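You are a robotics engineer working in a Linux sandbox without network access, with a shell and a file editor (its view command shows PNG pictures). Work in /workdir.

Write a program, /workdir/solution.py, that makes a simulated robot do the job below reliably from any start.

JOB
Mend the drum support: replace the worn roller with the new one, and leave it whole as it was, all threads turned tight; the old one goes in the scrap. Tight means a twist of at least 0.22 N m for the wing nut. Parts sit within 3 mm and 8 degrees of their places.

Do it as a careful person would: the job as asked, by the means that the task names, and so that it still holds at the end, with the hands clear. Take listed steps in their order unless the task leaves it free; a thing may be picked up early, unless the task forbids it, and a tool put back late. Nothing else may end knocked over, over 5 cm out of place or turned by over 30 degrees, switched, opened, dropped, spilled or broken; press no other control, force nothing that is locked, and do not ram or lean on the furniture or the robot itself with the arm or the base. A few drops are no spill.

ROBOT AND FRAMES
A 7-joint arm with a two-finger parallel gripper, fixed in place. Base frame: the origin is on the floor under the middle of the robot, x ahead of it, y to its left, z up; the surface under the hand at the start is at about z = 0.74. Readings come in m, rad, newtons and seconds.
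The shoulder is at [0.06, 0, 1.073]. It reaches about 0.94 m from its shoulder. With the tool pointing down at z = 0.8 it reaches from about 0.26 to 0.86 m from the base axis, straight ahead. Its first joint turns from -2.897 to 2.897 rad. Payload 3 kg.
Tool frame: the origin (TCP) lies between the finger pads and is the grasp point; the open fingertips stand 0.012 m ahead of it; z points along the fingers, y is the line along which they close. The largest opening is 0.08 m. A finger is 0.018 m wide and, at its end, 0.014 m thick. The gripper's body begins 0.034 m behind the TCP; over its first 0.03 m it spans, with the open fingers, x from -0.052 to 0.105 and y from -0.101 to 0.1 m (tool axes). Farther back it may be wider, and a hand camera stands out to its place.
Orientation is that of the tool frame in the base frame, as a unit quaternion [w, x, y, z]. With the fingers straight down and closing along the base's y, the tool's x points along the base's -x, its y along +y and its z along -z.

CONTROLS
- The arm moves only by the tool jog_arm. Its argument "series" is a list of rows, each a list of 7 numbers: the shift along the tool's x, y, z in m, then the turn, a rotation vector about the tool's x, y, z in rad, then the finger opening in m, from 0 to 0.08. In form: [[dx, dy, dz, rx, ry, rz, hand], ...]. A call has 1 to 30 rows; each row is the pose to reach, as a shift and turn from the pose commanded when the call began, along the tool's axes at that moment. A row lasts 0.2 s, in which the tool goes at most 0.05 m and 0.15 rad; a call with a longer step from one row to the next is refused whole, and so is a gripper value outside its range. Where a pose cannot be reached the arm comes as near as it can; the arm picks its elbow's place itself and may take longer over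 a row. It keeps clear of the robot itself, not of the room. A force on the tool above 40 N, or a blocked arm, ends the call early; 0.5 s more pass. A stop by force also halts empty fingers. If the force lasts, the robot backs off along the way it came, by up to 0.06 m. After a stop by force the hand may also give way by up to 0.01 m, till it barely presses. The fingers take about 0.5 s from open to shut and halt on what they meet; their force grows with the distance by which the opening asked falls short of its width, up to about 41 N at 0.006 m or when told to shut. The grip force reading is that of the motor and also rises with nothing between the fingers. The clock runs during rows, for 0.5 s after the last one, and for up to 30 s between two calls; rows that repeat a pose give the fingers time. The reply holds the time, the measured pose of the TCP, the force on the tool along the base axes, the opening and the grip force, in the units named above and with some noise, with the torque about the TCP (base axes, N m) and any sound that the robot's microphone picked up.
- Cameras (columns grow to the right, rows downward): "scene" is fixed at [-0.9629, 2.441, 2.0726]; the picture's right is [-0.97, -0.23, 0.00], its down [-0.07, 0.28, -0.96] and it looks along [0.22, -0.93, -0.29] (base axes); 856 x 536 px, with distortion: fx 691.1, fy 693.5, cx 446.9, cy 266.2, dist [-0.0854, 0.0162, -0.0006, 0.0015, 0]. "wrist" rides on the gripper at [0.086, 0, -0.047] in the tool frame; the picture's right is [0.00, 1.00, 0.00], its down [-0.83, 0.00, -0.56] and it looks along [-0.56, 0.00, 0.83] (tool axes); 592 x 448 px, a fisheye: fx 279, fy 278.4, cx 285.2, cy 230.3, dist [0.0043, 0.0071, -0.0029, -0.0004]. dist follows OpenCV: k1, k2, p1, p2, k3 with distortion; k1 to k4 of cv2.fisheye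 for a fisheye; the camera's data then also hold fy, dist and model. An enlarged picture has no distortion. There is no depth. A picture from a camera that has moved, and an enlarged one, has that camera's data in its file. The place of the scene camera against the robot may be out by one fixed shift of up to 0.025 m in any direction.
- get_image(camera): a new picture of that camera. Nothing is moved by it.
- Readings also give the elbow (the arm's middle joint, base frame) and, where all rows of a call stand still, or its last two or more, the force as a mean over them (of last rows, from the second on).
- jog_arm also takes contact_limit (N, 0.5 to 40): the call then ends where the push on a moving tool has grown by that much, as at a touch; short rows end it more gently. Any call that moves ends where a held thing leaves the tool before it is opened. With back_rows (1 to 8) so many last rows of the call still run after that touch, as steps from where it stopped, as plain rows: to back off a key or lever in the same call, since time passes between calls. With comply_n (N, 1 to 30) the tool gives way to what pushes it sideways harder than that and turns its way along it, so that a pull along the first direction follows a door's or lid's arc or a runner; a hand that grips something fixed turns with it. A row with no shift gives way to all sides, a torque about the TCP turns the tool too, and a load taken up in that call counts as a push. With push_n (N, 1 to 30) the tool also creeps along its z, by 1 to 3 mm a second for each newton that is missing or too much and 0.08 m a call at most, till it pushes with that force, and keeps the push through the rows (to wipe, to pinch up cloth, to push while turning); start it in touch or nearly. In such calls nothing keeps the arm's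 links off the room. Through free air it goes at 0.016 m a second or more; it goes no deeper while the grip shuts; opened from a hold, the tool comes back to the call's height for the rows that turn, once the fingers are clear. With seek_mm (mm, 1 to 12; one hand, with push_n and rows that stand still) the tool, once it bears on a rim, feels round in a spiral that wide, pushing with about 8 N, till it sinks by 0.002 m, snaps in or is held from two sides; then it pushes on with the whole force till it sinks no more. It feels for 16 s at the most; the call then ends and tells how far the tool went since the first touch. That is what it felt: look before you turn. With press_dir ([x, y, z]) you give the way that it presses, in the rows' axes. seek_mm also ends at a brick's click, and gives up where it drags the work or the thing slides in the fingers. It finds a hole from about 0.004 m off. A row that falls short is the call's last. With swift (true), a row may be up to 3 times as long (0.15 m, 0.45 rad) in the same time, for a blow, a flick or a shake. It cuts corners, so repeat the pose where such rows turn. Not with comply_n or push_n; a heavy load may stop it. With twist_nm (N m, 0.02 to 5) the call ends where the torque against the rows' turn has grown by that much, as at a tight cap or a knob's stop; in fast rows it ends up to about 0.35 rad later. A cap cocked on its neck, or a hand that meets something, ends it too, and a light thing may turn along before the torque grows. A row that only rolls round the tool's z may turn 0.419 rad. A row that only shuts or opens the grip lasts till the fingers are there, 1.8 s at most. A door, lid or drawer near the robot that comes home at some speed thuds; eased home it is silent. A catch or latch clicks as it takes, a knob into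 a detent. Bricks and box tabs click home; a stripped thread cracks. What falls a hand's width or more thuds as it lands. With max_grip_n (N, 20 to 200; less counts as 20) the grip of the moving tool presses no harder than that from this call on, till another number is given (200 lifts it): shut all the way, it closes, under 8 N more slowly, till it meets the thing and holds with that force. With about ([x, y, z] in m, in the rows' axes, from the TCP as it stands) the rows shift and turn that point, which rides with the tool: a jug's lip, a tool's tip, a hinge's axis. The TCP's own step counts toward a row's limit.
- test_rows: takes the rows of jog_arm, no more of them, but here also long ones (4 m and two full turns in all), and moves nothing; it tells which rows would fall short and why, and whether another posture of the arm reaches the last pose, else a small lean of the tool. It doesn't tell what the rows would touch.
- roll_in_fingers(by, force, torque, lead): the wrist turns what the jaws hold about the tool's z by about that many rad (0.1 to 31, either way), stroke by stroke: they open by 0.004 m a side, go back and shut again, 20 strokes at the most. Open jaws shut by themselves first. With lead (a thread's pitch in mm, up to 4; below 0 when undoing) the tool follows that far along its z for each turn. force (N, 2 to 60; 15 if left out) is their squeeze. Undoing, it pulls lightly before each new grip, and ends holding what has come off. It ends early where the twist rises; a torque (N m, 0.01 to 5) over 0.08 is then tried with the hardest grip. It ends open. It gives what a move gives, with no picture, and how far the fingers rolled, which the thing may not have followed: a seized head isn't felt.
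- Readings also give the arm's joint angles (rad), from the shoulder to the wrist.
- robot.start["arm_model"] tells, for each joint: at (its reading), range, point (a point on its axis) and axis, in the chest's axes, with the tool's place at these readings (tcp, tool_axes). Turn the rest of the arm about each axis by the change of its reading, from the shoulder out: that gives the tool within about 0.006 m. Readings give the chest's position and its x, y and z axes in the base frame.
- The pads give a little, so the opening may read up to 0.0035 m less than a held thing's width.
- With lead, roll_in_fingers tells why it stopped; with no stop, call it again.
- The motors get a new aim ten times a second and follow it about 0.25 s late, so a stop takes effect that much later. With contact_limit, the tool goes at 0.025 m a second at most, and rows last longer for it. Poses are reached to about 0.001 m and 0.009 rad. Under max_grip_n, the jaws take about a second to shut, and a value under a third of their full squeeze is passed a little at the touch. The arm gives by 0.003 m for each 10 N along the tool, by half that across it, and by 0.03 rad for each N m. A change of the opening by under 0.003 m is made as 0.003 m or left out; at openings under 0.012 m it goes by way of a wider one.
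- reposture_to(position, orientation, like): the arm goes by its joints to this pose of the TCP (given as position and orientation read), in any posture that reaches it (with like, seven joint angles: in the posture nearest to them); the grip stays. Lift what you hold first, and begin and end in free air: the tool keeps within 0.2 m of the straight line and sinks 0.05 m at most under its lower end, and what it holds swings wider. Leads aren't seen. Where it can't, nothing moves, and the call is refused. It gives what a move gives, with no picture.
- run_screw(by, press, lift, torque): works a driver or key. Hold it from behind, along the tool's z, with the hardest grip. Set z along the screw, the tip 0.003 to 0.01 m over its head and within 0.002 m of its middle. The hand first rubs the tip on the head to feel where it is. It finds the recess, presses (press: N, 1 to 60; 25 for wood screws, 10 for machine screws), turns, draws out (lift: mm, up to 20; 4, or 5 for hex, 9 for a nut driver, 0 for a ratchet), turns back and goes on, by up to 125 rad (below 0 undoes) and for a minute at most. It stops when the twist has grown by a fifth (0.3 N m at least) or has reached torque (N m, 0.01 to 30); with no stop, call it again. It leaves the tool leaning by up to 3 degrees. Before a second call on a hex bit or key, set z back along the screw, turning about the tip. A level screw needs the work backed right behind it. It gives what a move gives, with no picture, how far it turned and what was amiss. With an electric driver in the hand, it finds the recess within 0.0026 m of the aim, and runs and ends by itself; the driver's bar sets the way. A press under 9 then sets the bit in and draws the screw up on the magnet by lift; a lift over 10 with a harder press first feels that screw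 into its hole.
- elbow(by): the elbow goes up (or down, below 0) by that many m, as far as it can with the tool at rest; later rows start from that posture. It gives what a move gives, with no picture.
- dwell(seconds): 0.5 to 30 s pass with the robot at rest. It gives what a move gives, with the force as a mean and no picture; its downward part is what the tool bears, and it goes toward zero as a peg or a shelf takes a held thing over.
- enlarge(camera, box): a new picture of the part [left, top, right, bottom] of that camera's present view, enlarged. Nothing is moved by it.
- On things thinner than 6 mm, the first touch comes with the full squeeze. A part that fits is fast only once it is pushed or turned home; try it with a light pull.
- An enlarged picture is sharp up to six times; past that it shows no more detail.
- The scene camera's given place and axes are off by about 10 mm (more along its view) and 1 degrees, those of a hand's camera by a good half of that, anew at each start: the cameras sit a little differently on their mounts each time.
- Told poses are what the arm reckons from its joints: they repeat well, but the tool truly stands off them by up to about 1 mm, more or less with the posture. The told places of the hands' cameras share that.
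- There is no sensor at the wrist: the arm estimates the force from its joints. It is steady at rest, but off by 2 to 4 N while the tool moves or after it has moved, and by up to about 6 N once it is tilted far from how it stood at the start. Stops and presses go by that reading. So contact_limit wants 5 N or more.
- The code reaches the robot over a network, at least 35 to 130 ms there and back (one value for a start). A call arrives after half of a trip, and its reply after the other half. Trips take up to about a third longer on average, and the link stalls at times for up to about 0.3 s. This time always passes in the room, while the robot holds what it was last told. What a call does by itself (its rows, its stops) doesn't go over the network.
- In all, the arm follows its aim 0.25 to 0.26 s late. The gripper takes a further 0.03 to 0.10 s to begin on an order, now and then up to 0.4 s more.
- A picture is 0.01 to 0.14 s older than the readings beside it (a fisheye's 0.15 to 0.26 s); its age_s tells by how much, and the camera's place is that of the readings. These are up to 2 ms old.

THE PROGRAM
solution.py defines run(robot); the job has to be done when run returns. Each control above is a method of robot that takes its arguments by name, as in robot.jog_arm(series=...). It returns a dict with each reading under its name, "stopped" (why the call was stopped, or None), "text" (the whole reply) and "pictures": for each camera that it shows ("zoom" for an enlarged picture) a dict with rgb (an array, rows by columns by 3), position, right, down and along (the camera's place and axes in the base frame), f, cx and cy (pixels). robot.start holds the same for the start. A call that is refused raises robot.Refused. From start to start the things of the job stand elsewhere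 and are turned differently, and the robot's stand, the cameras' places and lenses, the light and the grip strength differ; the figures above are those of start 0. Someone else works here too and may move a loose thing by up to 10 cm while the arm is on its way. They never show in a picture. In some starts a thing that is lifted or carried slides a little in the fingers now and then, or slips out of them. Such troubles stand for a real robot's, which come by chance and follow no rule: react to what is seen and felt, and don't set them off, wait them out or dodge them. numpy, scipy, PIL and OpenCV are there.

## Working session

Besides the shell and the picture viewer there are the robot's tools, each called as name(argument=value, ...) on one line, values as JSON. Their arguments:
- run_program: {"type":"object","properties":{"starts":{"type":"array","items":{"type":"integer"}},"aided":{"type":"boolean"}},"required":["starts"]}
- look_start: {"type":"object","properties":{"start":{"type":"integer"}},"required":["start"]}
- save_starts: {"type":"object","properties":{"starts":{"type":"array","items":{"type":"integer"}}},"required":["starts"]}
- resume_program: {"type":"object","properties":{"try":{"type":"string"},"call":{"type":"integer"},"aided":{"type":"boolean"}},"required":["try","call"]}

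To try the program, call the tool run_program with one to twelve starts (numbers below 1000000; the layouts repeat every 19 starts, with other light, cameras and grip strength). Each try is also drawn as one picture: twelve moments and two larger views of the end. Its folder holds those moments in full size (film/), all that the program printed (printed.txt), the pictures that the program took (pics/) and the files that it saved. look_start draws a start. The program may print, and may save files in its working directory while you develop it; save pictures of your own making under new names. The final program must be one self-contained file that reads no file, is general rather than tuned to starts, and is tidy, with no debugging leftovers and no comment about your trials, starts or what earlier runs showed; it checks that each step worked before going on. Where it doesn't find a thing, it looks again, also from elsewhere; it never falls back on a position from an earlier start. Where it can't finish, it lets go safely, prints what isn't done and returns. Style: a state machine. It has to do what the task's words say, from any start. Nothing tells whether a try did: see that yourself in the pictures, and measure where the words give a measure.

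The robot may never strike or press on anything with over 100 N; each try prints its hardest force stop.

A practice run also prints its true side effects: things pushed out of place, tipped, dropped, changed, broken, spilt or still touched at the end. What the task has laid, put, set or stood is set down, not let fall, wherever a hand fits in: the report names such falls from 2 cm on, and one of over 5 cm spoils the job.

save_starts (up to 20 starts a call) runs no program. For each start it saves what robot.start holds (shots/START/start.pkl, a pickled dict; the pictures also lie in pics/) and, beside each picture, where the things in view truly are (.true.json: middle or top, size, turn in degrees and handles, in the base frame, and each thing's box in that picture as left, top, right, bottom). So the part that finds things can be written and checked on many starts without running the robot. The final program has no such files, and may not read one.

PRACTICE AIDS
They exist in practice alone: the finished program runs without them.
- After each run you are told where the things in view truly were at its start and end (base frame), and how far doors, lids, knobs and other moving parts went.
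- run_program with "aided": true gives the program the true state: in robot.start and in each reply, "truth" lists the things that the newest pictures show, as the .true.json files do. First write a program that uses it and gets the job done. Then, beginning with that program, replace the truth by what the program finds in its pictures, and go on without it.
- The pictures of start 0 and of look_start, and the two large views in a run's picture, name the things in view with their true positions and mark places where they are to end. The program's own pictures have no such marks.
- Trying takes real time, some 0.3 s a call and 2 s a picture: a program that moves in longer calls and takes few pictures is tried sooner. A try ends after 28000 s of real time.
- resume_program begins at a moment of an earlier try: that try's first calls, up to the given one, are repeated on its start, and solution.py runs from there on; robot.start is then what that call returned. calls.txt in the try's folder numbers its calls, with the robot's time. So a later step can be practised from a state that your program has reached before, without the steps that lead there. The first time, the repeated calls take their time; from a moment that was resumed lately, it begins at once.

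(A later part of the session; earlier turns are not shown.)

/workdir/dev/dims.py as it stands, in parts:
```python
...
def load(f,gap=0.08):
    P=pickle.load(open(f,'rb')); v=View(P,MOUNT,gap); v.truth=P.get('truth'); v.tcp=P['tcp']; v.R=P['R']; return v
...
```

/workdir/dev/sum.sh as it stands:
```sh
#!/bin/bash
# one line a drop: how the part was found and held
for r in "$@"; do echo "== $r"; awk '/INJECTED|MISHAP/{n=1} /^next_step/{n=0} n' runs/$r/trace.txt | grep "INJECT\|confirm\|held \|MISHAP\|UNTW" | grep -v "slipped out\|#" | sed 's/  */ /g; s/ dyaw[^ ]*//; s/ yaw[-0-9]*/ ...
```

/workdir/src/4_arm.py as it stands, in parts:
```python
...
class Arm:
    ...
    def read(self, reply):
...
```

run_program(starts=[36,41,3,6,11,14,15,16], aided=true)

```text
start 36: the program ran to its end; ended at 272 s after 172 calls; force stops 0; side effects: none; picture: runs/021_start36/film.png
truly, at the start (base frame, m): roller middle [0.66, 0.13, 0.764], turned -90.0 degrees; shaft brace middle [0.685, 0.13, 0.795], turned -90.0 degrees; roller middle [0.536, -0.084, 0.752], turned 44.0 degrees; shaft brace middle [0.685, -0.03, 0.795], turned -90.0 degrees; triangle clip middle [0.663, 0.13, 0.78], turned -90.0 degrees; wing nut middle [0.66, 0.13, 0.805], turned -90.0 degrees; triangle clip middle [0.663, -0.03, 0.78], turned -90.0 degrees; wing nut middle [0.66, -0.03, 0.805], turned -90.0 degrees; worn roller middle [0.66, -0.03, 0.764], turned -90.0 degrees; scrap top [0.66, 0.33, 0.744], turned -90.0 degrees
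truly, at the end (base frame, m): roller middle [0.66, 0.13, 0.764], turned -90.0 degrees; shaft brace middle [0.685, 0.13, 0.795], turned -90.0 degrees; roller middle [0.536, -0.084, 0.752], turned 44.0 degrees; shaft brace middle [0.685, -0.03, 0.795], turned -90.0 degrees; triangle clip middle [0.663, 0.13, 0.78], turned -90.0 degrees; wing nut middle [0.66, 0.13, 0.805], turned -90.0 degrees; triangle clip middle [0.663, -0.03, 0.78], turned -90.0 degrees; wing nut middle [0.631, -0.004, 0.75], turned -142.0 degrees; worn roller middle [0.66, -0.03, 0.764], turned -90.0 degrees; scrap top [0.66, 0.33, 0.744], turned -90.0 degrees; leaflet middle [0.884, 0.13, 0.873], turned -96.0 degrees
wing nut: it has slipped out of the fingers
Stopped, as the hand cannot get at the wing nut. Not done: taking off the wing nut; taking off the brace; taking off the clip; scrapping the worn roller; fitting the new roller; fitting the clip; fitting the brace; fitting the wing nut.
calls 172 pics 29 t 271.7

start 41: the program ran to its end; ended at 772 s after 478 calls; force stops 0; side effects: none; picture: runs/021_start41/film.png
truly, at the start (base frame, m): roller middle [0.41, 0.594, 0.764], turned -45.0 degrees; shaft brace middle [0.428, 0.612, 0.795], turned -45.0 degrees; roller middle [0.675, 0.437, 0.752], turned -168.0 degrees; shaft brace middle [0.541, 0.499, 0.795], turned -45.0 degrees; triangle clip middle [0.412, 0.596, 0.78], turned -45.0 degrees; wing nut middle [0.41, 0.594, 0.805], turned -45.0 degrees; triangle clip middle [0.525, 0.483, 0.78], turned -45.0 degrees; wing nut middle [0.523, 0.481, 0.805], turned -45.0 degrees; worn roller middle [0.523, 0.481, 0.764], turned -45.0 degrees; scrap top [0.269, 0.735, 0.744], turned -45.0 degrees
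truly, at the end (base frame, m): roller middle [0.41, 0.594, 0.764], turned -45.0 degrees; shaft brace middle [0.428, 0.612, 0.795], turned -45.0 degrees; roller middle [0.675, 0.437, 0.752], turned -168.0 degrees; shaft brace middle [0.58, 0.426, 0.748], turned 93.0 degrees; triangle clip middle [0.412, 0.596, 0.78], turned -45.0 degrees; wing nut middle [0.41, 0.594, 0.805], turned -45.0 degrees; triangle clip middle [0.525, 0.483, 0.78], turned -45.0 degrees; wing nut middle [0.399, 0.367, 0.752], turned -52.0 degrees; worn roller middle [0.523, 0.481, 0.764], turned -43.0 degrees; scrap top [0.269, 0.735, 0.744], turned -45.0 degrees; leaflet middle [0.614, 0.779, 0.873], turned -54.0 degrees; scrap tray middle [0.269, 0.735, 0.754], turned -45.0 degrees
wing nut: it has slipped out of the fingers
brace: it has slipped out of the fingers
brace: the fingers have not closed on it properly
brace: the fingers have not closed on it properly
brace: the fingers have not closed on it properly
brace: the fingers have not closed on it properly
brace: the fingers have not closed on it properly
brace: the fingers have not closed on it properly
brace: the fingers have not closed on it properly
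brace: it is not where it was
brace: the fingers have not closed on it properly
brace: the fingers have not closed on it properly
brace: the fingers have not closed on it properly
brace: the fingers have not closed on it properly
Stopped, as too much has gone wrong with the brace. Not done: taking off the brace; taking off the clip; scrapping the worn roller; fitting the new roller; fitting the clip; fitting the brace; fitting the wing nut.
calls 478 pics 103 t 772.3

start 3: the program ran to its end; ended at 1051 s after 669 calls; force stops 0; side effects: none; picture: runs/021_start3/film.png
truly, at the start (base frame, m): roller middle [0.41, 0.594, 0.764], turned -45.0 degrees; shaft brace middle [0.428, 0.612, 0.795], turned -45.0 degrees; roller middle [0.675, 0.437, 0.752], turned -168.0 degrees; shaft brace middle [0.541, 0.499, 0.795], turned -45.0 degrees; triangle clip middle [0.412, 0.596, 0.78], turned -45.0 degrees; wing nut middle [0.41, 0.594, 0.805], turned -45.0 degrees; triangle clip middle [0.525, 0.483, 0.78], turned -45.0 degrees; wing nut middle [0.523, 0.481, 0.805], turned -45.0 degrees; worn roller middle [0.523, 0.481, 0.764], turned -45.0 degrees; scrap top [0.269, 0.735, 0.744], turned -45.0 degrees
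truly, at the end (base frame, m): roller middle [0.41, 0.594, 0.764], turned -45.0 degrees; shaft brace middle [0.428, 0.612, 0.795], turned -45.0 degrees; roller middle [0.675, 0.437, 0.752], turned -168.0 degrees; shaft brace middle [0.541, 0.499, 0.795], turned -45.0 degrees; triangle clip middle [0.412, 0.596, 0.78], turned -45.0 degrees; wing nut middle [0.41, 0.594, 0.805], turned -45.0 degrees; triangle clip middle [0.525, 0.483, 0.78], turned -45.0 degrees; wing nut middle [0.371, 0.337, 0.746], turned -43.0 degrees; worn roller middle [0.523, 0.481, 0.764], turned -45.0 degrees; scrap top [0.269, 0.735, 0.744], turned -45.0 degrees
wing nut: it has slipped out of the fingers
Stopped, as the wing nut will not go where it should. Not done: taking off the wing nut; taking off the brace; taking off the clip; scrapping the worn roller; fitting the new roller; fitting the clip; fitting the brace; fitting the wing nut.
calls 669 pics 144 t 1050.7

start 6: the program ran to its end; ended at 1408 s after 871 calls; force stops 0; side effects: none; picture: runs/021_start6/film.png
truly, at the start (base frame, m): roller middle [0.66, 0.13, 0.764], turned -90.0 degrees; shaft brace middle [0.685, 0.13, 0.795], turned -90.0 degrees; roller middle [0.494, -0.162, 0.752], turned -90.0 degrees; shaft brace middle [0.685, -0.03, 0.795], turned -90.0 degrees; triangle clip middle [0.663, 0.13, 0.78], turned -90.0 degrees; wing nut middle [0.66, 0.13, 0.805], turned -90.0 degrees; triangle clip middle [0.663, -0.03, 0.78], turned -90.0 degrees; wing nut middle [0.66, -0.03, 0.805], turned -90.0 degrees; worn roller middle [0.66, -0.03, 0.764], turned -90.0 degrees; scrap top [0.66, 0.33, 0.744], turned -90.0 degrees; scrap tray middle [0.66, 0.33, 0.754], turned -90.0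 degrees
truly, at the end (base frame, m): roller middle [0.66, 0.13, 0.764], turned -90.0 degrees; shaft brace middle [0.685, 0.13, 0.795], turned -90.0 degrees; roller middle [0.66, -0.03, 0.764], turned -65.0 degrees; shaft brace middle [0.685, -0.03, 0.795], turned -90.0 degrees; triangle clip middle [0.663, 0.13, 0.78], turned -90.0 degrees; wing nut middle [0.66, 0.13, 0.805], turned -90.0 degrees; worn roller middle [0.662, 0.291, 0.765], turned -44.0 degrees; scrap top [0.66, 0.329, 0.744], turned -90.0 degrees; scrap tray middle [0.66, 0.329, 0.754], turned -90.0 degrees; leaflet middle [0.99, 0.075, 0.873], turned -85.0 degrees
wing nut: it has slipped out of the fingers
brace: it has slipped out of the fingers
brace: it has slipped out of the fingers
clip: it has slipped out of the fingers
worn roller: it has slipped out of the fingers
new roller: it has slipped out of the fingers
clip: it has slipped out of the fingers
brace: it has slipped out of the fingers
wing nut: it has slipped out of the fingers
wing nut: it has slipped out of the fingers
The new roller is fitted and made fast; the worn one is in the scrap tray.
calls 871 pics 154 t 1407.8

start 11: the program ran to its end; ended at 484 s after 290 calls; force stops 0; side effects: none; picture: runs/021_start11/film.png
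truly, at the start (base frame, m): roller middle [0.375, 0.629, 0.764], turned -45.0 degrees; shaft brace middle [0.392, 0.647, 0.795], turned -45.0 degrees; roller middle [0.591, 0.421, 0.752], turned 172.0 degrees; shaft brace middle [0.506, 0.534, 0.795], turned -45.0 degrees; triangle clip middle [0.377, 0.631, 0.78], turned -45.0 degrees; wing nut middle [0.375, 0.629, 0.805], turned -45.0 degrees; triangle clip middle [0.49, 0.518, 0.78], turned -45.0 degrees; wing nut middle [0.488, 0.516, 0.805], turned -45.0 degrees; worn roller middle [0.488, 0.516, 0.764], turned -45.0 degrees; scrap top [0.233, 0.771, 0.744], turned -45.0 degrees
truly, at the end (base frame, m): roller middle [0.374, 0.63, 0.764], turned -44.0 degrees; shaft brace middle [0.392, 0.647, 0.795], turned -45.0 degrees; roller middle [0.591, 0.421, 0.752], turned 172.0 degrees; shaft brace middle [0.43, 0.597, 0.749], turned -64.0 degrees; triangle clip middle [0.377, 0.631, 0.78], turned -45.0 degrees; wing nut middle [0.375, 0.629, 0.805], turned -45.0 degrees; triangle clip middle [0.49, 0.518, 0.78], turned -45.0 degrees; wing nut middle [0.419, 0.434, 0.752], turned 30.0 degrees; worn roller middle [0.488, 0.516, 0.764], turned -45.0 degrees; scrap top [0.233, 0.771, 0.744], turned -45.0 degrees; leaflet middle [0.575, 0.745, 0.873], turned -39.0 degrees
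wing nut: it has slipped out of the fingers
brace: it has slipped out of the fingers
Stopped, as the hand cannot get at the brace. Not done: taking off the brace; taking off the clip; scrapping the worn roller; fitting the new roller; fitting the clip; fitting the brace; fitting the wing nut.
calls 290 pics 64 t 483.6

start 14: the program ran to its end; ended at 974 s after 593 calls; force stops 0; side effects: none; picture: runs/021_start14/film.png
truly, at the start (base frame, m): roller middle [0.516, 0.559, 0.764], turned -45.0 degrees; shaft brace middle [0.534, 0.576, 0.795], turned -45.0 degrees; roller middle [0.374, 0.444, 0.752], turned -37.0 degrees; shaft brace middle [0.647, 0.463, 0.795], turned -45.0 degrees; triangle clip middle [0.518, 0.56, 0.78], turned -45.0 degrees; wing nut middle [0.516, 0.559, 0.805], turned -45.0 degrees; triangle clip middle [0.631, 0.447, 0.78], turned -45.0 degrees; wing nut middle [0.629, 0.445, 0.805], turned -45.0 degrees; worn roller middle [0.629, 0.445, 0.764], turned -45.0 degrees; scrap top [0.375, 0.7, 0.744], turned -45.0 degrees
truly, at the end (base frame, m): roller middle [0.516, 0.559, 0.764], turned -45.0 degrees; shaft brace middle [0.534, 0.576, 0.795], turned -45.0 degrees; roller middle [0.629, 0.446, 0.764], turned -50.0 degrees; shaft brace middle [0.62, 0.401, 0.755], turned 102.0 degrees; triangle clip middle [0.518, 0.56, 0.78], turned -45.0 degrees; wing nut middle [0.516, 0.559, 0.805], turned -45.0 degrees; triangle clip middle [0.63, 0.443, 0.78], turned -165.0 degrees; wing nut middle [0.58, 0.403, 0.754], turned 167.0 degrees; worn roller middle [0.371, 0.701, 0.756], turned 44.0 degrees; scrap top [0.372, 0.704, 0.744], turned -45.0 degrees; leaflet middle [0.755, 0.646, 0.873], turned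 -44.0 degrees
wing nut: it has slipped out of the fingers
brace: it has slipped out of the fingers
clip: it has slipped out of the fingers
worn roller: it has slipped out of the fingers
new roller: it has slipped out of the fingers
clip: it has slipped out of the fingers
brace: it has slipped out of the fingers
Stopped, as the hand cannot get at the brace. Not done: fitting the brace; fitting the wing nut; scrapping the worn roller.
calls 593 pics 125 t 973.7

start 15: the program ran to its end; ended at 992 s after 592 calls; force stops 0; side effects: none; picture: runs/021_start15/film.png
truly, at the start (base frame, m): roller middle [0.551, 0.594, 0.764], turned -45.0 degrees; shaft brace middle [0.569, 0.612, 0.795], turned -45.0 degrees; roller middle [0.496, 0.414, 0.752], turned -56.0 degrees; shaft brace middle [0.682, 0.499, 0.795], turned -45.0 degrees; triangle clip middle [0.553, 0.596, 0.78], turned -45.0 degrees; wing nut middle [0.551, 0.594, 0.805], turned -45.0 degrees; triangle clip middle [0.666, 0.483, 0.78], turned -45.0 degrees; wing nut middle [0.665, 0.481, 0.805], turned -45.0 degrees; worn roller middle [0.665, 0.481, 0.764], turned -45.0 degrees; scrap top [0.41, 0.735, 0.744], turned -45.0 degrees
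truly, at the end (base frame, m): roller middle [0.551, 0.594, 0.764], turned -45.0 degrees; shaft brace middle [0.569, 0.612, 0.795], turned -45.0 degrees; roller middle [0.496, 0.414, 0.752], turned -56.0 degrees; shaft brace middle [0.683, 0.499, 0.795], turned -46.0 degrees; triangle clip middle [0.553, 0.596, 0.78], turned -45.0 degrees; wing nut middle [0.551, 0.594, 0.805], turned -45.0 degrees; triangle clip middle [0.666, 0.483, 0.78], turned -45.0 degrees; wing nut middle [0.593, 0.367, 0.746], turned 38.0 degrees; worn roller middle [0.664, 0.481, 0.764], turned -45.0 degrees; scrap top [0.41, 0.735, 0.744], turned -45.0 degrees
wing nut: it has slipped out of the fingers
Stopped, as the wing nut will not go where it should. Not done: taking off the wing nut; taking off the brace; taking off the clip; scrapping the worn roller; fitting the new roller; fitting the clip; fitting the brace; fitting the wing nut.
calls 592 pics 117 t 991.8

start 16: the program ran to its end; ended at 1438 s after 849 calls; force stops 0; side effects: none; picture: runs/021_start16/film.png
truly, at the start (base frame, m): roller middle [0.71, -0.02, 0.764], turned -90.0 degrees; shaft brace middle [0.735, -0.02, 0.795], turned -90.0 degrees; roller middle [0.564, -0.307, 0.752], turned -97.0 degrees; shaft brace middle [0.735, -0.18, 0.795], turned -90.0 degrees; triangle clip middle [0.713, -0.02, 0.78], turned -90.0 degrees; wing nut middle [0.71, -0.02, 0.805], turned -90.0 degrees; triangle clip middle [0.712, -0.18, 0.78], turned -90.0 degrees; wing nut middle [0.71, -0.18, 0.805], turned -90.0 degrees; worn roller middle [0.71, -0.18, 0.764], turned -90.0 degrees; scrap top [0.71, 0.18, 0.744], turned -90.0 degrees
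truly, at the end (base frame, m): roller middle [0.71, -0.02, 0.764], turned -90.0 degrees; shaft brace middle [0.735, -0.02, 0.795], turned -90.0 degrees; roller middle [0.71, -0.18, 0.764], turned -97.0 degrees; shaft brace middle [0.736, -0.18, 0.795], turned -90.0 degrees; triangle clip middle [0.713, -0.02, 0.78], turned -90.0 degrees; wing nut middle [0.71, -0.02, 0.805], turned -90.0 degrees; triangle clip middle [0.712, -0.18, 0.78], turned -90.0 degrees; wing nut middle [0.71, -0.18, 0.805], turned -96.0 degrees; worn roller middle [0.712, 0.147, 0.763], turned -77.0 degrees; scrap top [0.71, 0.182, 0.744], turned -90.0 degrees; scrap tray middle [0.71, 0.182, 0.754], turned -90.0 degrees; leaflet middle [0.949, -0.031, 0.873], turned -73.0 degrees
wing nut: it has slipped out of the fingers
brace: it has slipped out of the fingers
brace: the fingers have not closed on it properly
clip: it has slipped out of the fingers
worn roller: it has slipped out of the fingers
new roller: it has slipped out of the fingers
clip: it has slipped out of the fingers
brace: it has slipped out of the fingers
wing nut: it has slipped out of the fingers
wing nut: it has slipped out of the fingers
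The new roller is fitted and made fast; the worn one is in the scrap tray.
calls 849 pics 162 t 1438.0
```

```bash
cd /workdir && N=12 dev/sum.sh 021_start36 021_start41 021_start11; N=18 dev/sum.sh 021_start3 021_start15; N=100 dev/sum.sh 021_start14 | tail -5; grep -h "UNTW\|JOINTS" runs/021_*/trace.txt | head -8 | cut -c1-130; grep -h max_grip runs/021_start3/trace.txt | head -3; grep -h "^unscrew\|^lift" runs/02[01]_start3/trace.txt | cut -c1-40 | grep -A1 unscrew
```

```text
== 021_start36
DROP
 confirm 0.72 wing nut [ 0.6312 -0.0044 0.7491] tilt93.1 e[ 0.2 -0.4 -0.9] ttilt94
== 021_start41
DROP
 confirm 0.66 wing nut [0.496 0.4509 0.751 ] tilt87.2 e[ 1. -0.1 -1. ] ttilt87
 held 0.010421884910569168 False pitch -20 level 67 gap 0.0089
 confirm 0.9 wing nut [0.4002 0.3667 0.7517] tilt0.5 e[ 1.2 -0.3 -0.3] ttilt0
DROP
 confirm 0.42 brace [0.5813 0.5366 0.751 ] tilt71.2 e[ 1.3 110.6 3. ] ttilt175
 confirm 0.83 brace [0.5524 0.565 0.7713] tilt89.6 e[124.4 -47. -23.7] ttilt0
MISHAP the fingers have not closed on it properly
 confirm 0.75 brace [0.5523 0.5634 0.7711] tilt97.3 e[124.3 -48.6 -23.9] ttilt0
MISHAP the fingers have not closed on it properly
 confirm 0.72 brace [0.5346 0.5797 0.7614] tilt93.7 e[106.6 -32.3 -33.6] ttilt0
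MISHAP the fingers have not closed on it properly
== 021_start11
DROP
 confirm 0.89 wing nut [0.4193 0.434 0.7512] tilt0.5 e[ 0.3 0. -0.8] ttilt0
DROP
 confirm 0.51 brace [0.5649 0.5539 0.771 ] tilt97.0 e[134.9 -43.1 22. ] ttilt0
 confirm 0.47 brace [0.5445 0.5712 0.7614] tilt82.5 e[114.5 -25.8 12.4] ttilt0
 confirm 0.45 brace [0.5433 0.4652 0.7583] tilt83.3 e[ 113.3 -131.8 9.3] ttilt0
 confirm 0.28 brace [0.5335 0.4508 0.7726] tilt90.8 e[ 103.5 -146.2 23.6] ttilt0
 confirm 0.15 brace [0.3577 0.8189 0.7696] tilt82.2 e[-34.3 171.9 -25.4] ttilt0
 confirm 0.18 brace [0.3681 0.82 0.7687] tilt97.2 e[-23.9 173. -26.3] ttilt0
 confirm 0.78 brace [0.43 0.5973 0.7483] tilt0.3 e[ 0. 0.3 -0.7] ttilt0
== 021_start3
DROP
 confirm 0.71 wing nut [0.5054 0.4396 0.7513] tilt86.3 e[-0.6 -0.4 -0.7] ttilt86
 held 0.010417904980149537 False pitch -20 level 66 gap 0.0086
 confirm 0.74 wing nut [0.4075 0.3254 0.746 ] tilt94.8 e[-0.5 -0.6 -0. ] ttilt94
 held 0.014009058399697183 False pitch -20 level 75 gap 0.0125
 confirm 0.73 wing nut [0.3805 0.3276 0.7461] tilt93.8 e[-0.5 -0.4 0.1] ttilt94
 held 0.01401124585419769 False pitch -20 level 74 gap 0.0125
 confirm 0.75 wing nut [0.3716 0.3363 0.7457] tilt94.5 e[-0.4 0.3 -0.3] ttilt94
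 held 0.014007827309034881 False pitch -20 level 75 gap 0.0125
 confirm 0.72 wing nut [0.3819 0.3301 0.7455] tilt93.9 e[-0.1 0.1 -0.5] ttilt94
 held 0.01400831412833814 False pitch -20 level 74 gap 0.0126
 confirm 0.73 wing nut [0.3717 0.3354 0.7456] tilt93.6 e[-0.3 -0.6 -0.4] ttilt94
 held 0.014013309838861898 False pitch -20 level 74 gap 0.0126
 confirm 0.73 wing nut [0.3725 0.3383 0.7453] tilt94.0 e[-0.5 0.3 -0.7] ttilt94
 held 0.014008054502989198 False pitch -20 level 74 gap 0.0125
 confirm 0.76 wing nut [0.3805 0.3311 0.7453] tilt94.6 e[-0.5 0.1 -0.7] ttilt94
 held 0.014014093152276051 False pitch -20 level 75 gap 0.0125
 confirm 0.73 wing nut [0.3742 0.3381 0.7456] tilt94.1 e[ 0.2 0.1 -0.4] ttilt94
== 021_start15
DROP
 confirm 0.7 wing nut [0.6124 0.4339 0.7456] tilt92.8 e[ 0.4 -0.1 -0.4] ttilt94
 held 0.01183907039170623 False pitch -10 level 86 gap 0.009
 confirm 0.69 wing nut [0.5288 0.3214 0.7458] tilt92.5 e[ 0.8 -0.6 -0.2] ttilt94
 held 0.01400826166657726 False pitch -20 level 72 gap 0.0125
 confirm 0.71 wing nut [0.607 0.3678 0.746 ] tilt93.1 e[ 1. -1.2 0. ] ttilt94
 held 0.014011879229053226 False pitch -20 level 73 gap 0.0125
 confirm 0.67 wing nut [0.596 0.3676 0.7457] tilt92.8 e[ 1. -0.4 -0.3] ttilt94
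 held 0.01400712870518217 False pitch -20 level 73 gap 0.0125
 confirm 0.21 wing nut [0.6046 0.3694 0.7568] tilt86.2 e[-2.4 -1.6 10.8] ttilt94
 confirm 0.67 wing nut [0.6073 0.3708 0.7454] tilt92.5 e[ 0.3 -0.2 -0.6] ttilt94
 held 0.014009089837553668 False pitch -20 level 72 gap 0.0125
 confirm 0.66 wing nut [0.5929 0.3659 0.7461] tilt92.2 e[ 0.9 -1.1 0.1] ttilt94
 held 0.014007454205211767 False pitch -10 level 82 gap 0.0125
 confirm 0.7 wing nut [0.6051 0.373 0.7458] tilt93.1 e[ 1.1 -1. -0.2] ttilt94
 held 0.014008797103030712 False pitch -10 level 83 gap 0.0127
 confirm 0.66 wing nut [0.5922 0.3716 0.745 ] tilt92.2 e[ 1.2 -0.4 -1. ] ttilt94
 held 0.014012357670916575 False pitch -10 level 82 gap 0.0125
 confirm 0 ('NONE', array([0.465, 0.532, 0.763]))
 confirm 0.22 brace [0.509 0.4891 0.7682] tilt80.5 e[-25. -86.9 -26.8] ttilt0
 confirm 0 ('NONE', array([0.699, 0.422, 0.753]))
 confirm 0.62 brace [0.6196 0.401 0.7553] tilt170.0 e[-0.4 0. 0.3] ttilt170
 confirm 0.67 brace [0.3246 0.7598 0.7573] tilt74.4 e[-209.4 183.8 -37.7] ttilt0
  JOINTS 436 [-0.337, 0.728, 1.424, 1.726, -0.74, 1.356, 0.452] [0.5059, 0.4354, 1.0727] [0.294, 0.0049, 1.301]
  JOINTS 439 [-1.051, 0.803, 2.021, 2.335, -0.733, 1.307, 0.579] [0.3811, 0.3146, 1.0735] [0.2249, -0.139, 1.3179]
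  UNTWIST [0.658, -0.297, 0.112, 2.388, 0.037, 1.047, -0.03] [0.381 0.315 1.073]
  JOINTS 271 [-2.007, 0.3, 1.93, 2.169, -0.319, 1.101, 0.246] [0.5689, -0.078, 1.0727] [0.1023, -0.092, 1.383]
  JOINTS 274 [-2.229, 0.541, 2.175, 2.36, -0.478, 1.155, 0.372] [0.5045, -0.0695, 1.0736] [0.0389, -0.139, 1.3681]
  UNTWIST [-0.267, -0.293, 0.108, 2.382, 0.037, 1.054, -0.03] [ 0.505 -0.069  1.073]
  JOINTS 378 [-2.014, 0.305, 1.939, 2.173, -0.323, 1.098, 0.244] [0.5688, -0.0771, 1.0737] [0.1012, -0.093, 1.3831]
  JOINTS 381 [-2.225, 0.538, 2.171, 2.356, -0.475, 1.161, 0.375] [0.5046, -0.07, 1.0731] [0.0399, -0.1381, 1.3681]
      #155 t273.3 {'max_grip_n': 100} p[0.5233, 0.4805, 0.8139] F[0.5, 3.1, 1.2] T0.12 gap0.011  [] 
      #162 t280.5 {'max_grip_n': 100} p[0.5227, 0.4809, 0.8137] F[1.0, 2.4, 0.7] T0.06 gap0.011  [] 
      #169 t289.0 {'max_grip_n': 100} p[0.5228, 0.4808, 0.8137] F[0.9, 1.2, 1.9] T0.11 gap0.0112  [] 
unscrew_wing call 96 t147.9 p[0.5232 0.4
lift_wing call 181 t252.3 p[0.5233 0.480
--
unscrew_wing call 155 t273.3 p[0.5233 0.
lift_wing call 246 t383.1 p[0.5232 0.480
```

```bash
cd /workdir && python3 - <<'EOF'
import glob,re
for f in sorted(glob.glob('runs/*/trace.txt')):
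    L=open(f).read().split('\n')
    for i,l in enumerate(L):
        if 'MISHAP it has slipped' in l and 'INJECTED' not in L[i-1]:
            st=[x for x in L[:i] if re.match(r'[a-z]+_',x)][-1]; nx=[x for x in L[i:] if re.match(r'[a-z]+_',x)]
            cf=[x for x in L[i:] if 'confirm' in x][:1]
            print(f[5:-10],re.sub(r' gap.*','',st),'->',re.sub(r' gap.*','',nx[0])[6:] if nx else '', cf[0][9:70] if cf else '')
EOF
python3 - <<'EOF'
import pickle,glob
f=glob.glob('/workdir/shots/*/start.pkl')[0]; s=pickle.load(open(f,'rb')); m=s['arm_model']
print(m if len(str(m))<1500 else str(m)[:1500])
EOF
awk '/^unscrew/{exit} 1' runs/021_start3/trace.txt | grep -v "pic\|^      q\|match" | cut -c1-130 | head -30
```

```text
017_start36 park_wing call 122 t188.0 p[ 0.6599 -0.0298  0.8388] -> wing call 124 t191.0 p[ 0.6267 -0.1479  0.8299]  ('NONE', array([ 0.563, -0.069,  0.75 ]))
020_start3 park_wing call 406 t575.8 p[0.3724 0.34   0.7753] -> wing call 408 t578.4 p[0.3722 0.3402 0.809 ]  0.72 wing nut [0.445  0.2896 0.7468] yaw117 tilt91.6 e[-0.  
020_start6 park_wing call 235 t358.3 p[ 0.6175 -0.0203  0.7853] -> wing call 241 t365.9 p[ 0.5231 -0.0305  0.7714]  0.88 wing nut [ 0.5201 -0.0304  0.7519] yaw-89 tilt0.3 e[ 0.
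020_start6 seat_brace call 420 t663.5 p[0.5198 0.0512 0.775 ] -> brace call 423 t666.6 p[0.5209 0.0504 0.8282]  0.88 brace [0.5126 0.0411 0.7449] yaw171 tilt0.1 e[ 0.6  1.1
021_start16 seat_wing call 697 t1194.2 p[ 0.5698 -0.1619  0.7778] -> wing call 699 t1196.6 p[ 0.5695 -0.1619  0.8206]  0.89 wing nut [ 0.5702 -0.1601  0.7517] yaw-17 tilt0.2 e[ 0.
021_start6 lift_brace call 244 t370.4 p[ 0.6849 -0.0297  0.8051] -> brace call 246 t373.2 p[ 0.6852 -0.0299  0.8243]  0.17 brace [ 0.7433 -0.0012  0.7722] yaw90 tilt71.5 e[ 59.3 
021_start6 park_wing call 692 t1144.6 p[ 0.5588 -0.0151  0.775 ] -> wing call 694 t1147.3 p[ 0.5581 -0.0153  0.8143]  0.84 wing nut [ 0.5693 -0.0162  0.7518] yaw-53 tilt0.3 e[ 0.
{'at': [0.33039, -0.2042, 0.02077, 2.41152, 0.00489, 0.93445, 0.34715], 'range': [[-2.86234, 2.86234], [-1.72788, 1.72788], [-2.86234, 2.86234], [0.10472, 3.03687], [-2.86234, 2.86234], [-0.57596, 3.12414], [-3.64774, 2.07694]], 'point': [[0.06, 0.0, 0.0], [0.06, 0.0, 0.0], [-0.0006, -0.0208, 0.3094], [0.0752, 0.007, 0.3262], [0.4115, 0.1293, 0.1642], [0.4115, 0.1293, 0.1642], [0.4942, 0.1593, 0.0572]], 'axis': [[0.0, 0.0, 1.0], [-0.3244, 0.9459, 0.0], [-0.1918, -0.0658, 0.9792], [-0.3436, 0.9391, -0.0042], [0.756, 0.2739, -0.5945], [-0.3408, 0.9401, -0.0002], [-0.0003, -0.0003, -1.0]], 'slides': [False, False, False, False, False, False, False], 'tcp': [0.4942, 0.1593, -0.0428], 'tool_axes': [[-1.0, -0.0007, 0.0003], [-0.0007, 1.0, -0.0003], [-0.0003, -0.0003, -1.0]]}
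survey_wing call 0 t0 p[0.4942 0.1593 1.0303] gap0.08 push0.0
measure_wing call 6 t7.4 p[0.4365 0.4983 1.0536] gap0.08 push1.4
  station True [0.523  0.4806 0.7399] 45.02 cam [ 0.7  4.2 -0.9] [-0.3  -0.31  0.4 ] [[0.523, 0.481, 0.764]]
  confirm 0.48 scrap tray [0.2667 0.7355 0.7538] yaw45 tilt2.3 e[-2.3  0.5 -0.2] dyaw0.1 ttilt0
   round [0.523 0.481] 0.07
   round [0.523 0.481] 0.07
   round [0.523 0.481] 0.07
   round [0.523 0.481] 0.07
   round [0.523 0.481] 0.1
   round [0.523 0.321] 0.1
   round [0.523 0.641] 0.1
   round [0.363 0.481] 0.1
   round [0.683 0.481] 0.1
   round [0.363 0.321] 0.1
   round [0.363 0.641] 0.1
  confirm 0.66 scrap tray [0.2687 0.7329 0.7544] yaw45 tilt1.9 e[-0.3 -2.1  0.4] dyaw-0.1 ttilt0
   round [0.514 0.425] 0.03570378131234842
  confirm 0.36 new roller [0.5014 0.4273 0.7697] yaw128 tilt80.9 e[-21.6 -53.7   5.7] dyaw0.1 ttilt0
  confirm 0.39 new roller [0.4793 0.4593 0.7684] yaw137 tilt71.2 e[-43.7 -21.7   4.4] dyaw-0.3 ttilt0
   round [0.478 0.639] 0.03570378131234842
  confirm 0.22 new roller [0.4712 0.6226 0.7677] yaw145 tilt61.4 e[61.2 28.6  3.7] dyaw0.5 ttilt0
   round [0.382 0.555] 0.03570378131234842
  confirm 0.39 new roller [0.3922 0.5429 0.775 ] yaw136 tilt76.7 e[-17.8 -51.1  11. ] dyaw0.4 ttilt0
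   round [0.45  0.487] 0.03570378131234842
  confirm 0.39 new roller [0.4647 0.4636 0.7715] yaw138 tilt83.1 e[-58.3 -17.4   7.5] dyaw0.2 ttilt0
  confirm 0.79 new roller [0.675  0.4363 0.751 ] yaw-4 tilt0.5 e[ 0.  -0.7 -1. ] dyaw0.0 ttilt0
next_step_wing call 142 t256.2 p[0.3799 0.4239 1.0733] gap0.08 push-0.5
check_wing call 144 t257.6 p[0.3803 0.4227 1.0731] gap0.08 push0.6
  confirm 0.83 wing nut [0.5228 0.4807 0.8045] yaw45 tilt0.2 e[-0.2 -0.3 -0.5] dyaw0.1 ttilt0
      #154 t272.4 {'contact_limit': 6} p[0.5232, 0.4804, 0.8137] F[-0.6, 1.6, 1.0] T0.13 gap0.0326  [] 
```

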